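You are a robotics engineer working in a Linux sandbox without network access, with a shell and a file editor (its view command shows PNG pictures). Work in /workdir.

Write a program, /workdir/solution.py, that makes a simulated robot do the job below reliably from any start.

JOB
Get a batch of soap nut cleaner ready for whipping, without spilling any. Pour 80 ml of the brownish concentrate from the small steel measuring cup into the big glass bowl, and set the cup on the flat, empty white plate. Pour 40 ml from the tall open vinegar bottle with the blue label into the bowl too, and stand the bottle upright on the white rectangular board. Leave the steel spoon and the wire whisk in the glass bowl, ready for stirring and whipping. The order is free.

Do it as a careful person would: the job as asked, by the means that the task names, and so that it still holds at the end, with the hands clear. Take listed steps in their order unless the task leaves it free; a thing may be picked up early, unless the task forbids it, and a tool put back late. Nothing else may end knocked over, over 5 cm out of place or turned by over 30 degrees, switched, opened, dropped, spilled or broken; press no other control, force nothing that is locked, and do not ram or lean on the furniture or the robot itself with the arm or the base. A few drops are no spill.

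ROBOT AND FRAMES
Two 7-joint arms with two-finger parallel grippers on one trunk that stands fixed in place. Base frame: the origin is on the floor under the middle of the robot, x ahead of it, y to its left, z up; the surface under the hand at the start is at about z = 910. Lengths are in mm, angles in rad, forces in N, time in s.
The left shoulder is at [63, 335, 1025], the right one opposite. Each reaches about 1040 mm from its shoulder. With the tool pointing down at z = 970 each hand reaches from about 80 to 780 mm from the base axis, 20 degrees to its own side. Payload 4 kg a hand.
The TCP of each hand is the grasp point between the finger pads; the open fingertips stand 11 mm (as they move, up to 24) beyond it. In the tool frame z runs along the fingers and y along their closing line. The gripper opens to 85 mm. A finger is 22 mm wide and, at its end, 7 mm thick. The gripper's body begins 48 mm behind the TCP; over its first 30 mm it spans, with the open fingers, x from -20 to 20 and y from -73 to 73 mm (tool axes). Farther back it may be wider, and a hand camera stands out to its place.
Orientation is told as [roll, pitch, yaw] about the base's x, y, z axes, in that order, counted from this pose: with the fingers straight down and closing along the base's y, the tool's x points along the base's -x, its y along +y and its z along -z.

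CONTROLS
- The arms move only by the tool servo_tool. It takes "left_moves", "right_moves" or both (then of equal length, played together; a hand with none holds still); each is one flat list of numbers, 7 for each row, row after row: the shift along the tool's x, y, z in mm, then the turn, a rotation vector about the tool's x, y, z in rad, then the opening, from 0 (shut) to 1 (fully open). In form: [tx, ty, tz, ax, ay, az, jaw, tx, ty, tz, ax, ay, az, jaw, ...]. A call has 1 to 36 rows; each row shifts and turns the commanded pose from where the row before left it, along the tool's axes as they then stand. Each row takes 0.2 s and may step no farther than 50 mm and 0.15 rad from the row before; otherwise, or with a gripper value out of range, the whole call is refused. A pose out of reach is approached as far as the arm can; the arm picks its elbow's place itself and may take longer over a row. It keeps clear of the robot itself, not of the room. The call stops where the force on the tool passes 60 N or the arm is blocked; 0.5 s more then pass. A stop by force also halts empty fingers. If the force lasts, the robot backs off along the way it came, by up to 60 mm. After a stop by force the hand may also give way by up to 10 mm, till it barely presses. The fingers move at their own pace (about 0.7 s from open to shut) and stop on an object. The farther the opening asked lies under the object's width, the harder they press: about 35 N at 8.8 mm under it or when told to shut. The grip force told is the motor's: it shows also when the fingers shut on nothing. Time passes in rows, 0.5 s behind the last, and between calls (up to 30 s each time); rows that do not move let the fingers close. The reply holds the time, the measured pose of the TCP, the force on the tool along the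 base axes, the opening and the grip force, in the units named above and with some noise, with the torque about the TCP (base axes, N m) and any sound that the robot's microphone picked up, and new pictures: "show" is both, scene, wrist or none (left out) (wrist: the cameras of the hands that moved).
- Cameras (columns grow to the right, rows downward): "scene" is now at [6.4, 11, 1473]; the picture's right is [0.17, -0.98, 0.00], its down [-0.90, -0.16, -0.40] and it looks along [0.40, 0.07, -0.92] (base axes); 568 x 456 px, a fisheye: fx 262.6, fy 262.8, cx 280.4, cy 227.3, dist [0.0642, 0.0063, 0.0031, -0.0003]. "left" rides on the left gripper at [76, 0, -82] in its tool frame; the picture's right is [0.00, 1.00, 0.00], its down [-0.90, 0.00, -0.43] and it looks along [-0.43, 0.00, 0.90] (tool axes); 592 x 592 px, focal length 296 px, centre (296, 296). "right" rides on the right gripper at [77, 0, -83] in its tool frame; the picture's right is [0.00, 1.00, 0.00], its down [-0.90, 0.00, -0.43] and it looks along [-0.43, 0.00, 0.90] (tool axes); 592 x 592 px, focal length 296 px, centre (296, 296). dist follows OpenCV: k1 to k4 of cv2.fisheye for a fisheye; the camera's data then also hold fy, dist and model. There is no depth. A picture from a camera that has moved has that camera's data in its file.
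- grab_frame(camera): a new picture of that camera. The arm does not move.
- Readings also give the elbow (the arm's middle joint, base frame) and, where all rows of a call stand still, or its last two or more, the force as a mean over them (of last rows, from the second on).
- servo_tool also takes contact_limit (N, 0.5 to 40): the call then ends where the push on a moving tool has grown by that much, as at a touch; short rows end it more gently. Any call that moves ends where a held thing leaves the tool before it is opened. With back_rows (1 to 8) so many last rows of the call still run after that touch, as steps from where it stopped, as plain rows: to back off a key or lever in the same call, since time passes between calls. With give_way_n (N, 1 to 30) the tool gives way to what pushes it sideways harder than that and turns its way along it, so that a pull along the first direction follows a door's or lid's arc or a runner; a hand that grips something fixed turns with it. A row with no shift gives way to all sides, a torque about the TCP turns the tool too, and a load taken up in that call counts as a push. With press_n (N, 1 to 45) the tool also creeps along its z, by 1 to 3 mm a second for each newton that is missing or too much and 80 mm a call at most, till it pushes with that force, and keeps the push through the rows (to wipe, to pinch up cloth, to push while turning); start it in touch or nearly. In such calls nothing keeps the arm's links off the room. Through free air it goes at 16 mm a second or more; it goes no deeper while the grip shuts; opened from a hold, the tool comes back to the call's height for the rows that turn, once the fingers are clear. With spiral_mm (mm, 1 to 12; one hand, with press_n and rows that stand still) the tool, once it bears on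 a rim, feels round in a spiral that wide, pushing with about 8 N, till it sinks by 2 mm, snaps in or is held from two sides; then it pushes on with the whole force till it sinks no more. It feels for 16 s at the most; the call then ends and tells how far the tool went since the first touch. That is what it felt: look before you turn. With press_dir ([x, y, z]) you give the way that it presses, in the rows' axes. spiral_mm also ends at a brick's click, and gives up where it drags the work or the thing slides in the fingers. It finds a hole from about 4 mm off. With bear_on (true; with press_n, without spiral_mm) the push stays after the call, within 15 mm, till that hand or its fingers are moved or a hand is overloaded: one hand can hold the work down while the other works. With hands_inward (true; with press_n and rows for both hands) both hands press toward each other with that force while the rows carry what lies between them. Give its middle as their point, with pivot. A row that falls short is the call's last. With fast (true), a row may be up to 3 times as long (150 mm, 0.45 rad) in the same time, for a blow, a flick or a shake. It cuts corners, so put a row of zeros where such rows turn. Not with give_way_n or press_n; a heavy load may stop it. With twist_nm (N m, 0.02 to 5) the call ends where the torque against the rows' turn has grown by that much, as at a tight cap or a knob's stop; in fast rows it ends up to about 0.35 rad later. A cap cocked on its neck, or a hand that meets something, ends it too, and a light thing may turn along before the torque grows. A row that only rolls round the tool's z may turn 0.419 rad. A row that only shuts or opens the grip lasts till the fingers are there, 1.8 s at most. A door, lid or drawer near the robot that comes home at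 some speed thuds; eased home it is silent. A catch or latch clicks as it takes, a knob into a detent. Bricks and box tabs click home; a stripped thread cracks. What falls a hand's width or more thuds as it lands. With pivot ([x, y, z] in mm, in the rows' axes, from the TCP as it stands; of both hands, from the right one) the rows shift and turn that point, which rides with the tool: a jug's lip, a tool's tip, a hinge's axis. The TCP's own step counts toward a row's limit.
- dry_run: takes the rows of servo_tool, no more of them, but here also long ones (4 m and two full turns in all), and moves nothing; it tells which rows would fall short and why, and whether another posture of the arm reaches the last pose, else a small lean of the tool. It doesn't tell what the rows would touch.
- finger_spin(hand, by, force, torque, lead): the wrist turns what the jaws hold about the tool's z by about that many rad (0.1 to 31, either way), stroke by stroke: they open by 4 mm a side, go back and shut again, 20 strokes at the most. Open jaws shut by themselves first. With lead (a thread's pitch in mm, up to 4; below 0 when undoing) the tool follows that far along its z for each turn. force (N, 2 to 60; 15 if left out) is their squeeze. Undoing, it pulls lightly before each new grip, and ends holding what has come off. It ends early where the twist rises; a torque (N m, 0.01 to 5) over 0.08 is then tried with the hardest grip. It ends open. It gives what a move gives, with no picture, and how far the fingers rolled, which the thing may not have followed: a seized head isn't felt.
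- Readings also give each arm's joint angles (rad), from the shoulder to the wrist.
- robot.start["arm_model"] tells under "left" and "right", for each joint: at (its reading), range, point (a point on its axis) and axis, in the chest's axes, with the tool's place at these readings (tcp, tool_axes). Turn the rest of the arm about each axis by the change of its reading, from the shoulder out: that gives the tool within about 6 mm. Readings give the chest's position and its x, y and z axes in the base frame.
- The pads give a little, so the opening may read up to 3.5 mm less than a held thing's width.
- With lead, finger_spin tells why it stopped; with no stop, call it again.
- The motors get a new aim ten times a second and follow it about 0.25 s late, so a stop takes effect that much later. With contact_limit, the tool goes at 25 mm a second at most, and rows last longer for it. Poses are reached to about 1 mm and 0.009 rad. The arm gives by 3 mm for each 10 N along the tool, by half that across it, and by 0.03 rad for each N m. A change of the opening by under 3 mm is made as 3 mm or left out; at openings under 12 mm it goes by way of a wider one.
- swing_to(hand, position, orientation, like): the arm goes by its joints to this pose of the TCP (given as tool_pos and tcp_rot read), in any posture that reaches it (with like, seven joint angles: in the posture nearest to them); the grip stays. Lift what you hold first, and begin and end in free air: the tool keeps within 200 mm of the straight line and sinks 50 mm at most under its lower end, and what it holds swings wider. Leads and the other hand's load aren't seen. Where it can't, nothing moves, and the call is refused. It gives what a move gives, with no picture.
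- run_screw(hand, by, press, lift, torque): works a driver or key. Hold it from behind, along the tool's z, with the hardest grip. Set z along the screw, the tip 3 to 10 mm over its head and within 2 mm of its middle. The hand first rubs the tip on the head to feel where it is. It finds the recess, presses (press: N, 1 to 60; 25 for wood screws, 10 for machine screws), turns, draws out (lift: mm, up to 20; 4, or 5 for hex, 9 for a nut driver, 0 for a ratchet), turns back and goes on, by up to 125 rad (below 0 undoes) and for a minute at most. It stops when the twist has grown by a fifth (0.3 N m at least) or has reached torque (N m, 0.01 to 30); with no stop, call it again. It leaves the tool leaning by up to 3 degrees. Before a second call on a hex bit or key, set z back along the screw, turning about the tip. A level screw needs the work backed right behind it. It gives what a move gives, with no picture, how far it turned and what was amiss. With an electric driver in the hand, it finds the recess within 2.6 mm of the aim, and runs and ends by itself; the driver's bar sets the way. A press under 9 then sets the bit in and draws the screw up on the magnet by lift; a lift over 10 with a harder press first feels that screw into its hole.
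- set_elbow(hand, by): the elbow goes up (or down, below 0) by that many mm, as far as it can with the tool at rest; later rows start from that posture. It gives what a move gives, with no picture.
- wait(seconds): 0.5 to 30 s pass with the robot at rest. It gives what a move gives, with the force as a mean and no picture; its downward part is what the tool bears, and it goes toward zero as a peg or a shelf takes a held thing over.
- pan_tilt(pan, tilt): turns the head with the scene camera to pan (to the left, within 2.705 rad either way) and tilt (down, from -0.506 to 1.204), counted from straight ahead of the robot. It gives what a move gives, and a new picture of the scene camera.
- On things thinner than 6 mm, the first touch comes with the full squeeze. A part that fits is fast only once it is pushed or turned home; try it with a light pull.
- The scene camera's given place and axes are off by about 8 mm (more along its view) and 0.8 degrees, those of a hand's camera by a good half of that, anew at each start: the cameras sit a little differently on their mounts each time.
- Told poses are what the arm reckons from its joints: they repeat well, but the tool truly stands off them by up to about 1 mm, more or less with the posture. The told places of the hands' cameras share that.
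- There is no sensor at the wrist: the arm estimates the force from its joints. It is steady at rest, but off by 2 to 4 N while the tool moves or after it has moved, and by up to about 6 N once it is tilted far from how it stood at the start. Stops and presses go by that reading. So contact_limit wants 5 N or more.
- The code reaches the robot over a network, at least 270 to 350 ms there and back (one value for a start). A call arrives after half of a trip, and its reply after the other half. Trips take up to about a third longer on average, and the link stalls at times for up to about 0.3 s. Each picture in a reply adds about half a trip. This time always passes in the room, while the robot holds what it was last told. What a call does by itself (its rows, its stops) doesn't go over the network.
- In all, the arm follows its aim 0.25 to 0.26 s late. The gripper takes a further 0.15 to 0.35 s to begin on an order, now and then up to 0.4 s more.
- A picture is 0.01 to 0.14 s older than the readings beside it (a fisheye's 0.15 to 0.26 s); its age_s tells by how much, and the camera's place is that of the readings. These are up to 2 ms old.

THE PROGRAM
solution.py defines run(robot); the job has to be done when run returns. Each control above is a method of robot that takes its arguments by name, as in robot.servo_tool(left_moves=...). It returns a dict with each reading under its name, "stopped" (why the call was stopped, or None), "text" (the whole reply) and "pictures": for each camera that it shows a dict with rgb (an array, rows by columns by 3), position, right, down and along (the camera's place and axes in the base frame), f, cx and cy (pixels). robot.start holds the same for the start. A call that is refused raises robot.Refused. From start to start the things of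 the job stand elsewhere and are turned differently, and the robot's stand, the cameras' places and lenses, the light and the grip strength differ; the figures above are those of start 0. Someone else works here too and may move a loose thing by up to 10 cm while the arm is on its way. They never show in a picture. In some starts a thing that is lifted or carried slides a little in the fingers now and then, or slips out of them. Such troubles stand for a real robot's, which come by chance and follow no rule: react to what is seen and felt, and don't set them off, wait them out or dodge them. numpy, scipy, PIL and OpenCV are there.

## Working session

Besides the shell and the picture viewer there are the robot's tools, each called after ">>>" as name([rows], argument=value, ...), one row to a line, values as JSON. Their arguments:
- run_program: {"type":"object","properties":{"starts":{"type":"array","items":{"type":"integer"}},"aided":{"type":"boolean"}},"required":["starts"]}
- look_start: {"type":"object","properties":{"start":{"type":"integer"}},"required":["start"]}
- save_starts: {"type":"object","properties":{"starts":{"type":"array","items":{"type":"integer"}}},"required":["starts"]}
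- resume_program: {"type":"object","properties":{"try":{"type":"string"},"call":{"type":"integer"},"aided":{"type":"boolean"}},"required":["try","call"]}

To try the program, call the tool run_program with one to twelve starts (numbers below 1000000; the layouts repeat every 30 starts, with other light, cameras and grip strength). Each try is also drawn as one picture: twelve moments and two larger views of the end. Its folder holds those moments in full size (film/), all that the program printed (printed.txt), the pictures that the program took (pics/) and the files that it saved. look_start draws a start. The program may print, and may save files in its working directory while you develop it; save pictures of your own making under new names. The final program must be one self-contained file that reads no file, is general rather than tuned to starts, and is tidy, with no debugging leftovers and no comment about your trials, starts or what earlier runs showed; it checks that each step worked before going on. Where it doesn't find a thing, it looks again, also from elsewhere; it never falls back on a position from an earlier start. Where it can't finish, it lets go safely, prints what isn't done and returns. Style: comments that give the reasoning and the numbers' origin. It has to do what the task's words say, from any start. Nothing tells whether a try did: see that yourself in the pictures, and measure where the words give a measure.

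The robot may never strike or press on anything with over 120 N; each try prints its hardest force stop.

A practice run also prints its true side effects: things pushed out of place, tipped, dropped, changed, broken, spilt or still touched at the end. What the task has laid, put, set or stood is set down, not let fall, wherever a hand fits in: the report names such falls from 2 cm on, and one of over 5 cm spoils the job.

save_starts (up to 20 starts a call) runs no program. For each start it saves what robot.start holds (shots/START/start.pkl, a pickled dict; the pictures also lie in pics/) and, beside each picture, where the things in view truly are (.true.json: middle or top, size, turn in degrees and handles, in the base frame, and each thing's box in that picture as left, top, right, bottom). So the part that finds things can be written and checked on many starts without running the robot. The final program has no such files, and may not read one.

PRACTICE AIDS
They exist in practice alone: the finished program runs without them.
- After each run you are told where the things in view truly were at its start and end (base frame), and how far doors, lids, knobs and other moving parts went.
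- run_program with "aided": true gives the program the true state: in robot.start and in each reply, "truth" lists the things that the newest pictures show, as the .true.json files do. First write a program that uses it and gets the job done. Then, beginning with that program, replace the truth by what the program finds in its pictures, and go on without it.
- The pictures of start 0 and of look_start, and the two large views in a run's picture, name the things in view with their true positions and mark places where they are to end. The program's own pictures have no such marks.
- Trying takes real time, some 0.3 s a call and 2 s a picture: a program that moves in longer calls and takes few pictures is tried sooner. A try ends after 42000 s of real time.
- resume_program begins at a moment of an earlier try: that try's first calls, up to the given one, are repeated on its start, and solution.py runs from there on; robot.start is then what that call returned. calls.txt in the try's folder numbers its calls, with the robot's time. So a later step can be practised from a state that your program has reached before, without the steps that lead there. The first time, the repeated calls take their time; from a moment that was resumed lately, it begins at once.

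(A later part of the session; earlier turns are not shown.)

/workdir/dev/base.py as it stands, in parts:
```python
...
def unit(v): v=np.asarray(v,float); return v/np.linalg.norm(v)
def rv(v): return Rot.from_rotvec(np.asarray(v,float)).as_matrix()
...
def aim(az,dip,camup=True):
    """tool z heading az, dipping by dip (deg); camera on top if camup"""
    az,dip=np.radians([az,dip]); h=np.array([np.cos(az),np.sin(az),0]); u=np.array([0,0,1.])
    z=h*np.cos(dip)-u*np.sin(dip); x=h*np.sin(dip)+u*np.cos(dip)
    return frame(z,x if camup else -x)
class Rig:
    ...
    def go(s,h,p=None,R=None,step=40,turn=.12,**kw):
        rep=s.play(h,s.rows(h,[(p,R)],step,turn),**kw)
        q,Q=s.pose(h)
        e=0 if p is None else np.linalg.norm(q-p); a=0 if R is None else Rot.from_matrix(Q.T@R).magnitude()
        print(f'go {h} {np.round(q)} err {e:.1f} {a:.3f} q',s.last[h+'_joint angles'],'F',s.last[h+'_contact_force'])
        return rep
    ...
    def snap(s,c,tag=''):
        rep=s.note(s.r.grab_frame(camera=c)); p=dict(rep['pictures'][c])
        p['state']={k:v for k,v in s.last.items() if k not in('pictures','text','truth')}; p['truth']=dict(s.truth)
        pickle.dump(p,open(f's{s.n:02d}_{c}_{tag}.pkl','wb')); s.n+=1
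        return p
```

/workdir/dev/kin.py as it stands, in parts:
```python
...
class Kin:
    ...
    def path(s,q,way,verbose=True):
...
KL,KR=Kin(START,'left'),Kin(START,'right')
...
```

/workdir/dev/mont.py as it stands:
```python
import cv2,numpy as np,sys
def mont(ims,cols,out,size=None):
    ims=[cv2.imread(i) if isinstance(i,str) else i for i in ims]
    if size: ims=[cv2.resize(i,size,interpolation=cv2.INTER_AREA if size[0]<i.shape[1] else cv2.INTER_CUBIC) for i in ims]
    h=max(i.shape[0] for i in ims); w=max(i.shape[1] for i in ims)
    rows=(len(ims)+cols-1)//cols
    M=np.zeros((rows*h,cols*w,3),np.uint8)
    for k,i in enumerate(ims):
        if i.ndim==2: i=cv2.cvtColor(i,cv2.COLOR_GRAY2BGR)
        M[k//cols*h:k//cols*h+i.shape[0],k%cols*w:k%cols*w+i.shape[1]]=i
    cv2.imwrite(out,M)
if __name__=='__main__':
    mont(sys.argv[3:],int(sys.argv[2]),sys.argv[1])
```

```bash
cd /workdir; python3 - <<'E'
import sys; sys.path.insert(0,'/workdir/dev')
from kin import *
np.set_printoptions(suppress=True,linewidth=200)
print('L')
KL.path(KL.at,[camat([360,400,1350],aim(-90,70)),camat([380,330,1350],aim(0,75)),camat([600,100,1350],aim(0,65)),camat([635,100,1180],aim(0,65)),camat([635,100,1180],aim(-90,65)),camat([635,230,1180],aim(-90,35)),camat([560,380,1100],aim(-75,10)),camat([500,380,1200],aim(-90,20)),camat([460,330,1100],aim(-102,0)),camat([460,330,1250],aim(-102,0))])
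print('R')
KR.path(KR.at,[camat([370,-200,1350],aim(90,70)),camat([380,-300,1350],aim(0,75)),camat([350,-130,1200],aim(90,55)),([350,-200,1000],aim(90,45)),([350,-260,1000],aim(90,15))])
E
cat > dev/e2.py <<'E'
def run(robot):
    g=Rig(robot)
    def camat(h,c,R,tag=None):
        g.go(h,np.array(c)-R@[77,0,-83],R)
        if tag: g.snap(h,tag)
    camat('right',[370,-200,1350],aim(90,70),'s')
    camat('right',[380,-300,1350],aim(0,75),'s')
    camat('left',[360,400,1350],aim(-90,70),'s')
    camat('left',[380,330,1350],aim(0,75),'s')
    camat('left',[600,100,1350],aim(0,65),'s')
    camat('left',[635,100,1350],aim(-90,65))
    camat('left',[635,100,1180],aim(-90,65),'bowl')
    camat('left',[635,230,1180],aim(-90,45),'bowl')
    camat('left',[635,230,1130],aim(-90,35),'bowl')
    camat('left',[560,380,1150],aim(-80,20))
    camat('left',[540,380,1080],aim(-80,10),'bowlside')
    camat('left',[500,380,1200],aim(-90,20))
    camat('left',[460,330,1100],aim(-102,0),'bottle')
    camat('left',[440,230,1120],aim(-102,0),'bottle')
    camat('left',[460,330,1250],aim(-102,0))
    camat('right',[350,-200,1300],aim(90,55))
    camat('right',[350,-130,1170],aim(90,55),'cup')
    g.go('right',[350,-140,1000],aim(90,45)); g.snap('right','cup')
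    g.go('right',[350,-260,1000],aim(90,45))
    g.go('right',[380,-260,975],aim(105,15)); g.snap('right','cupside')
    g.go('right',[450,-260,1150],aim(90,45))
    g.go('right',[480,-100,1150],aim(90,90)); g.snap('left','hand')
    g.go('right',[480,-100,1150],aim(0,90)); g.snap('left','hand')
E
cat dev/base.py dev/e2.py > solution.py
```

```text
L
[ 360.  444. 1246.] err 0.011 margin 0.00 [-1.05  0.22 -0.59  1.07 -0.21  2.04  1.95] elbow [  97.  409. 1436.] wrist [ 360.  550. 1536.]
[ 327.  330. 1250.] err 0.000 margin 0.03 [-1.27 -0.38 -0.61  1.43 -0.38  1.79  0.53] elbow [   6.  180. 1414.] wrist [ 247.  330. 1549.]
[ 565.  100. 1242.] err 0.000 margin 0.29 [-2.05 -0.6  -1.64  0.87 -0.7   1.66 -0.01] elbow [ 161.  109. 1369.] wrist [ 435.  100. 1523.]
[ 600.  100. 1072.] err 0.000 margin 0.48 [-1.96 -0.74 -1.7   1.35 -0.8   1.22  0.16] elbow [ 159.   58. 1331.] wrist [ 470.  100. 1353.]
[ 635.  135. 1072.] err 0.000 margin 0.29 [-2.77 -0.76 -2.35  0.87 -0.95  1.74  1.72] elbow [ 327.  207. 1326.] wrist [ 635.  266. 1353.]
[ 635.  206. 1069.] err 0.001 margin 0.00 [-3.05 -0.86 -2.33  1.08 -1.39  1.96  2.08] elbow [ 378.  286. 1297.] wrist [ 635.  460. 1247.]
[ 578.  314. 1010.] err 0.431 margin 0.00 [-3.05 -0.99 -2.31  1.61 -1.54  2.04  2.62] elbow [ 411.  283. 1252.] wrist [ 538.  500. 1064.]
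[ 500.  328. 1099.] err 0.433 margin 0.00 [-3.05 -0.74 -2.32  1.47 -1.19  2.04  2.56] elbow [ 346.  289. 1331.] wrist [ 545.  498. 1207.]
[ 443.  249. 1023.] err 0.494 margin 0.00 [-3.05 -0.96 -2.56  1.68 -1.05  2.04  2.97] elbow [ 405.  282. 1262.] wrist [ 541.  437. 1024.]
[ 443.  249. 1173.] err 0.539 margin 0.00 [-3.05 -0.66 -2.62  1.62 -1.17  2.04  2.56] elbow [ 318.  290. 1355.] wrist [ 538.  423. 1175.]
R
[ 370. -244. 1246.] err 0.000 margin 0.12 [ 0.26  0.01  0.34  1.26 -0.37  1.87  1.54] elbow [  69. -334. 1445.] wrist [ 370. -350. 1536.]
[ 327. -300. 1250.] err 0.000 margin 0.20 [ 0.1  -0.25 -0.03  1.44  0.03  1.69 -0.13] elbow [ -42. -346. 1433.] wrist [ 247. -300. 1549.]
[ 350. -145. 1088.] err 0.000 margin 0.41 [ 0.52 -0.03  0.48  1.94 -0.63  1.27  1.74] elbow [  54. -341. 1445.] wrist [ 350. -323. 1341.]
[ 350. -200. 1000.] err 0.000 margin 0.36 [ 0.28  0.21  0.68  2.18 -0.86  1.34  2.44] elbow [ 149. -312. 1436.] wrist [ 350. -419. 1219.]
[ 350. -260. 1000.] err 0.000 margin 0.01 [-0.26  0.67  0.58  2.13 -0.92  1.84  3.04] elbow [ 315. -404. 1351.] wrist [ 350. -559. 1080.]
```

>>> run_program(starts=[0], aided=true)

```text
start 0: the program ran to its end; ended at 60 s after 39 calls; force stops 0; side effects: none; picture: runs/005_start0/film.png
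truly, at the start (base frame, mm): measuring cup middle [350.0, -142.0, 936.0], turned -90.0 degrees; glass bowl middle [635.0, 100.0, 970.0], turned -90.0 degrees; side plate middle [317.0, -391.0, 920.0], turned -108.0 degrees; vinegar bottle middle [393.0, 34.0, 1026.0], turned -117.0 degrees; white board middle [635.0, 100.0, 914.0], turned -88.0 degrees; spoon middle [381.0, 269.0, 919.0], turned -83.0 degrees; whisk middle [280.0, 280.0, 937.0], turned -90.0 degrees; whipping disc middle [497.0, -143.0, 942.0], turned to -0.0 degrees (shut 0.0, open 360.0); blender foot middle [574.0, -143.0, 941.0], turned -90.0 degrees; lid middle [420.0, 450.0, 919.0], turned -90.0 degrees
truly, at the end (base frame, mm): measuring cup middle [350.0, -142.0, 936.0], turned -90.0 degrees; glass bowl middle [661.0, 91.0, 970.0], turned -60.0 degrees; side plate middle [317.0, -391.0, 920.0], turned -108.0 degrees; vinegar bottle middle [393.0, 34.0, 1026.0], turned -117.0 degrees; white board middle [635.0, 100.0, 914.0], turned -88.0 degrees; spoon middle [381.0, 269.0, 919.0], turned -83.0 degrees; whisk middle [280.0, 280.0, 937.0], turned -90.0 degrees; whipping disc middle [497.0, -143.0, 942.0], turned to -0.0 degrees (shut 0.0, open 360.0); paper towel middle [605.0, 434.0, 914.0], its own corners [[485.0, 534.0, 910.0], [497.0, 323.0, 914.0], [722.0, 334.0, 911.0], [709.0, 553.0, 910.0]], 96% lying open; blender foot middle [574.0, -143.0, 941.0], turned -90.0 degrees; top drawer middle [536.0, 195.0, 777.0], slid to 0.0 (shut 0.0, open 635.0); lid middle [420.0, 450.0, 919.0], turned -90.0 degrees; foam jar lid middle [890.0, 200.0, 989.0], turned -90.0 degrees; foam jar middle [890.0, 200.0, 951.0], turned -90.0 degrees; concentrate jar lid middle [895.0, 325.0, 1059.0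], turned -90.0 degrees; concentrate jar middle [895.0, 325.0, 986.0], turned -90.0 degrees
truly, parts that move: whipping disc turns from 0 (shut) to 360 (open) degrees: -0 at the start, -0 to -0 on the way, -0 at the end; top drawer slides from 0 (shut) to 635 (open) mm: 0 at the start, 0 to 0 on the way, 0 at the end
, -0.113] F [1.0, 1.1, 1.5]
go left [ 360.  445. 1246.] err 0.8 0.004 q [-0.981, 0.201, -0.471, 1.072, -0.241, 2.047, 1.984] F [-1.8, -0.8, -0.9]
go left [ 327.  329. 1250.] err 0.8 0.005 q [-1.176, -0.361, -0.588, 1.429, -0.353, 1.777, 0.478] F [-1.0, 1.0, -0.6]
go left [ 566.   99. 1241.] err 1.6 0.013 q [-2.07, -0.586, -1.705, 0.855, -0.661, 1.66, -0.031] F [-0.7, 0.8, -1.5]
go left [ 625.  131. 1242.] err 10.8 0.207 q [-3.046, -0.764, -3.019, 0.14, -0.583, 2.049, 1.031] F [-1.8, -0.5, -0.3]
go left [ 635.  136. 1072.] err 1.1 0.002 q [-2.813, -0.733, -2.487, 0.881, -0.853, 1.695, 1.691] F [-1.8, 0.3, -0.2]
go left [ 635.  225. 1067.] err 0.9 0.004 q [-3.061, -0.803, -2.395, 1.011, -1.203, 1.881, 2.023] F [-3.0, -0.5, -0.2]
go left [ 634.  212. 1037.] err 18.7 0.008 q [-3.077, -0.88, -2.388, 1.131, -1.358, 1.913, 2.157] F [-4.9, 9.5, 27.3]
go left [ 610.  249. 1024.] err 93.9 0.198 q [-3.061, -0.93, -2.185, 1.306, -1.491, 2.053, 2.314] F [-3.7, -0.5, -1.0]
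go left [ 608.  249. 1023.] err 91.1 0.348 q [-3.061, -0.929, -2.185, 1.325, -1.492, 2.053, 2.325] F [-2.0, -0.5, -0.9]
go left [ 606.  250. 1024.] err 151.4 0.179 q [-3.061, -0.925, -2.182, 1.332, -1.487, 2.054, 2.33] F [-2.9, -1.3, -1.3]
go left [ 603.  248. 1025.] err 159.9 0.584 q [-3.054, -0.918, -2.178, 1.346, -1.482, 2.054, 2.337] F [-2.0, 0.5, -2.1]
go left [ 582.  236. 1026.] err 182.2 0.524 q [-3.06, -0.888, -2.243, 1.422, -1.435, 2.049, 2.402] F [-3.2, -0.2, -1.3]
go left [ 580.  234. 1028.] err 200.3 0.524 q [-3.054, -0.883, -2.239, 1.428, -1.433, 2.051, 2.4] F [-2.4, 0.2, -2.7]
go right [ 350. -215. 1188.] err 0.4 0.005 q [0.433, -0.073, 0.604, 1.644, -0.565, 1.655, 1.721] F [-2.1, -0.8, -0.5]
go right [ 349. -145. 1058.] err 0.7 0.005 q [0.497, 0.003, 0.485, 2.012, -0.665, 1.208, 1.831] F [-0.3, -1.3, -0.6]
go right [ 350. -140. 1000.] err 0.8 0.004 q [0.272, 0.162, 0.428, 2.201, -0.937, 1.169, 2.279] F [0.5, -0.8, -0.6]
go right [ 350. -260. 1001.] err 0.7 0.007 q [-0.014, 0.241, 0.56, 2.112, -0.764, 1.415, 2.517] F [-2.3, 0.9, -3.0]
go right [ 380. -260.  975.] err 0.5 0.005 q [-0.36, 0.782, 0.222, 1.841, -0.827, 1.791, 2.866] F [-0.4, -0.3, 0.1]
go right [ 450. -260. 1149.] err 0.9 0.007 q [-0.188, 0.265, 0.239, 1.513, -0.771, 1.724, 2.028] F [-0.4, -1.2, -1.0]
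go right [ 480. -100. 1151.] err 0.7 0.005 q [0.546, 0.41, 0.084, 1.004, -0.03, 1.73, 1.094] F [-1.7, -0.1, -0.6]
go right [ 480. -100. 1150.] err 0.5 0.004 q [0.714, 0.421, 0.4, 1.009, -0.166, 1.742, -0.375] F [0.2, 0.4, 0.8]
```

```bash
cd /workdir; ls runs/005_start0/*.pkl; cat > dev/ld.py <<'E'
import sys; sys.path.insert(0,'/workdir/dev')
import pickle,glob,cv2,numpy as np
from mont import mont
np.set_printoptions(suppress=True,linewidth=200,precision=2)
def L(run,i): return pickle.load(open(glob.glob(f'/workdir/runs/{run:03d}_*/s{i:02d}_*.pkl')[0],'rb'))
def bgr(p): return np.ascontiguousarray(p['rgb'][...,::-1])
def crop(p,u,v,w,h,k):
    im=bgr(p) if isinstance(p,dict) else p
    return cv2.resize(im[v:v+h,u:u+w],None,fx=k,fy=k,interpolation=cv2.INTER_CUBIC)
E
python3 - <<'E'
import sys; sys.path.insert(0,'dev')
from ld import *
mont([bgr(L(5,i)) for i in [0,1,2,3,4,5,11,12,13]],3,'v/a.png')
E
```

```text
runs/005_start0/s00_right_s.pkl
runs/005_start0/s01_right_s.pkl
runs/005_start0/s02_left_s.pkl
runs/005_start0/s03_left_s.pkl
runs/005_start0/s04_left_s.pkl
runs/005_start0/s05_left_bowl.pkl
runs/005_start0/s06_left_bowl.pkl
runs/005_start0/s07_left_bowl.pkl
runs/005_start0/s08_left_bowlside.pkl
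runs/005_start0/s09_left_bottle.pkl
runs/005_start0/s10_left_bottle.pkl
runs/005_start0/s11_right_cup.pkl
runs/005_start0/s12_right_cup.pkl
runs/005_start0/s13_right_cupside.pkl
runs/005_start0/s14_left_hand.pkl
runs/005_start0/s15_left_hand.pkl
```

View /workdir/v/a.png

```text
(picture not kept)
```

```bash
cd /workdir; cat > dev/calib0.py <<'E'
import sys; sys.path.insert(0,'/workdir/dev')
from ld import *
from base import rv,unit
from scipy.optimize import least_squares
class View:
    def __init__(s,p,m=np.zeros(6)):
        s.p=p; s.rgb=p['rgb']; A=np.column_stack([p['right'],p['down'],p['along']])
        s.pos=np.array(p['position'])+A@m[:3]; s.A=A@rv(m[3:6]); s.f=p['f']*(1+(m[6] if len(m)>6 else 0)); s.c=np.array([p['cx'],p['cy']])-.5; s.k=m[7] if len(m)>7 else 0
    def rays(s,uv):
        d=(np.asarray(uv,float)-s.c)/s.f; d=d*(1+s.k*(d**2).sum(-1,keepdims=True))
        return np.concatenate([d,np.ones(d.shape[:-1]+(1,))],-1)@s.A.T
    def onz(s,uv,z):
        d=s.rays(uv); return s.pos+d*((z-s.pos[2])/d[...,2])[...,None]
    def px(s,P):
        q=(np.asarray(P,float)-s.pos)@s.A; return q[...,:2]/q[...,2:]*s.f+s.c
    def ortho(s,x0,x1,y0,y1,z,res):
        X,Y=np.meshgrid(np.arange(x0,x1,res),np.arange(y0,y1,res),indexing='ij')
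        uv=s.px(np.stack([X,Y,np.full_like(X,z,dtype=float)],-1)).astype(np.float32)
        return cv2.remap(s.rgb,uv[...,0],uv[...,1],cv2.INTER_CUBIC)
def matches(ps):
    sift=cv2.SIFT_create(contrastThreshold=.012); F=[]
    for p in ps:
        im=p['rgb'].astype(np.float32); b=cv2.GaussianBlur(im,(0,0),2)
        m=((b[...,0]-b[...,1])/(b[...,0]+10)>.1)&((b[...,1]-b[...,2])<(b[...,0]-b[...,1]))
        m=cv2.erode(m.astype(np.uint8),np.ones((11,11)))
        k,d=sift.detectAndCompute(p['rgb'][...,0],m); F.append((np.array([x.pt for x in k]),d))
    M=[]
    for i in range(len(ps)):
        for j in range(i):
            a=View(ps[i]).onz(F[i][0],910); b=View(ps[j]).onz(F[j][0],910)
            mask=(np.linalg.norm(a[:,None,:2]-b[None,:,:2],axis=2)<35).astype(np.uint8)
            mm=cv2.BFMatcher().knnMatch(F[i][1],F[j][1],2,mask)
            g=[m[0] for m in mm if len(m)==2 and m[0].distance<.65*m[1].distance]
            if len(g)>15: M.append((i,j,F[i][0][[m.queryIdx for m in g]]-.25,F[j][0][[m.trainIdx for m in g]]-.25))
    return M
def calib(ps,n=6,M=None,verbose=True):
    M=M or matches(ps)
    def res(m,split=False):
        V=[View(p,m) for p in ps]; r=[]
        for i,j,a,b in M:
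            A=V[i].onz(a,910);B=V[j].onz(b,910)
            r.append(((A-B)[:,:2]*300/np.maximum(np.linalg.norm(A-V[i].pos,axis=1),np.linalg.norm(B-V[j].pos,axis=1))[:,None]))
        return r if split else np.concatenate(r).ravel()
    s=least_squares(res,np.zeros(n),loss='soft_l1',f_scale=.4,x_scale=[1,1,1,.003,.003,.003,.003,.003][:n])
    if verbose: print(s.x[:3],np.degrees(s.x[3:6]),s.x[6:]*100,'med %.3f'%np.median(np.abs(s.fun)),[(i,j,len(r),np.median(r,0).round(1).tolist()) for (i,j,_,_),r in zip(M,res(s.x,True))] if n==6 else '')
    return s.x
if __name__=='__main__':
    S=pickle.load(open('/workdir/shots/0/start.pkl','rb'))['pictures']
    for ps in ([S['right']]+[L(5,i) for i in(0,1,11,12,13)]+[L(4,0)],[S['right']]+[L(5,i) for i in(0,1)],[S['left']]+[L(5,i) for i in(2,3,4)]+[L(4,5)],[S['left']]+[L(5,i) for i in(2,3)]):
        M=matches(ps); calib(ps,6,M); calib(ps,8,M)
E
time python3 dev/calib0.py
```

```text
[ 0.34  3.06 -0.91] [-0.22 -0.23 -0.25] [] med 0.215 [(1, 0, 321, [-0.1, -0.2]), (2, 0, 229, [0.0, -0.1]), (2, 1, 674, [0.1, 0.0]), (3, 0, 203, [0.1, -0.1]), (3, 1, 208, [0.3, 0.1]), (3, 2, 131, [0.1, -0.0]), (4, 0, 103, [-0.0, -0.2]), (4, 1, 88, [0.2, -0.0]), (4, 2, 76, [0.1, -0.1]), (4, 3, 324, [-0.1, -0.2]), (5, 1, 17, [-0.1, -0.0]), (5, 2, 40, [-0.2, -0.1]), (5, 3, 20, [-0.7, 0.2]), (6, 0, 227, [0.0, -0.3]), (6, 1, 256, [0.2, -0.0]), (6, 2, 200, [0.1, -0.1]), (6, 3, 314, [-0.1, -0.1]), (6, 4, 153, [-0.1, 0.0]), (6, 5, 18, [0.6, -0.1])]
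[ 0.31  3.04 -0.66] [-0.23 -0.22 -0.26] [-0.1 -0. ] med 0.215 
[ 0.25  2.71 -1.5 ] [-0.26 -0.19 -0.35] [] med 0.177 [(1, 0, 321, [-0.0, -0.0]), (2, 0, 229, [0.0, 0.0]), (2, 1, 674, [-0.0, 0.0])]
[ 0.44  1.57 -9.95] [-0.39 -0.21 -0.39] [ 1.91 -0.15] med 0.180 
[ -3.65   2.96 -11.64] [ 0.09 -0.02  0.09] [] med 0.176 [(1, 0, 565, [-0.1, 0.1]), (2, 0, 510, [0.1, 0.2]), (2, 1, 1128, [0.2, 0.0]), (3, 0, 120, [-0.2, 0.0]), (3, 1, 188, [-0.1, -0.2]), (3, 2, 69, [-0.2, -0.3]), (4, 0, 313, [0.1, 0.0]), (4, 1, 382, [0.2, -0.1]), (4, 2, 361, [0.0, -0.1])]
[ -3.67   2.91 -11.22] [ 0.08 -0.02  0.08] [-0.08  0.08] med 0.172 
[ -3.65   3.81 -12.42] [ 0.15 -0.01 -0.03] [] med 0.136 [(1, 0, 565, [-0.0, 0.0]), (2, 0, 510, [0.0, 0.0]), (2, 1, 1128, [-0.0, -0.0])]
[ -3.53   3.48 -12.56] [ 0.1  -0.02 -0.03] [0.05 0.09] med 0.134 
real	0m9.663s
user	0m9.871s
sys	0m1.559s
```

```bash
cd /workdir; cat >> dev/ld.py <<'E'
def plane(V,o,ex,ey,xr,yr,res,grid=10):
    """metric picture of the plane o+x ex+y ey, y upward"""
    X,Y=np.meshgrid(np.arange(xr[0],xr[1],res),np.arange(yr[1],yr[0],-res))
    uv=(V.px if hasattr(V,'px') else V.pixel)(np.asarray(o,float)+X[...,None]*np.asarray(ex,float)+Y[...,None]*np.asarray(ey,float)).astype(np.float32)
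    im=cv2.remap(np.ascontiguousarray(np.asarray(V.rgb)[...,::-1]).astype(np.uint8),uv[...,0],uv[...,1],cv2.INTER_CUBIC)
    if grid:
      for x in range(int(np.ceil(xr[0]/grid))*grid,int(xr[1]),grid):
        for y in range(int(np.ceil(yr[0]/grid))*grid,int(yr[1]),grid): cv2.circle(im,(int((x-xr[0])/res),int((yr[1]-y)/res)),1,(0,255,0),-1)
        if x%(2*grid)==0: cv2.putText(im,str(x),(int((x-xr[0])/res)-8,10),0,.35,(0,255,255))
      for y in range(int(np.ceil(yr[0]/grid/2))*grid*2,int(yr[1]),2*grid): cv2.putText(im,str(y),(0,int((yr[1]-y)/res)+3),0,.35,(0,200,255))
    return im
E
python3 - <<'E'
import sys; sys.path.insert(0,'dev')
from calib0 import *
mR=np.r_[0.34,3.06,-0.91,np.radians([-0.22,-0.23,-0.25])]; mL=np.r_[-3.65,2.96,-11.64,np.radians([0.09,-0.02,0.09])]
def side(V,c,xr,yr,res):
    d=unit(np.r_[(np.array(c)-V.pos)[:2],0]); return plane(V,c,[d[1],-d[0],0],[0,0,1],xr,yr,res)
a=side(View(L(5,10),mL),[393,34,910],(-60,60),(-10,250),.3)
b=side(View(L(5,13),mR),[393,34,910],(-60,60),(-10,250),.3)
c=side(View(L(5,13),mR),[350,-98.5,910],(-60,60),(-20,70),.3)
d=plane(View(L(4,0),mR),[350,-98.5,962],[0,-1,0],[1,0,0],(-50,140),(-45,45),.3)
e=plane(View(L(4,5),mL),[280,280,925],[0,1,0],[-1,0,0],(-160,150),(-40,40),.3)
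y=np.radians(97); f=plane(View(L(5,2),mL),[381,269,918],[np.cos(y),np.sin(y),0],[-np.sin(y),np.cos(y),0],(-160,150),(-40,40),.3)
M=np.zeros((870,1840,3),np.uint8)
for im,(r,cc) in zip([a,b,c,d,e,f],[(0,0),(0,400),(0,800),(0,1200),(305,800),(580,800)]): M[r:r+im.shape[0],cc:cc+im.shape[1]]=im
cv2.imwrite('v/a.png',M)
mont([bgr(L(5,i)) for i in (6,14,15)],3,'v/b.png')
E
```

```text
(no output)
```

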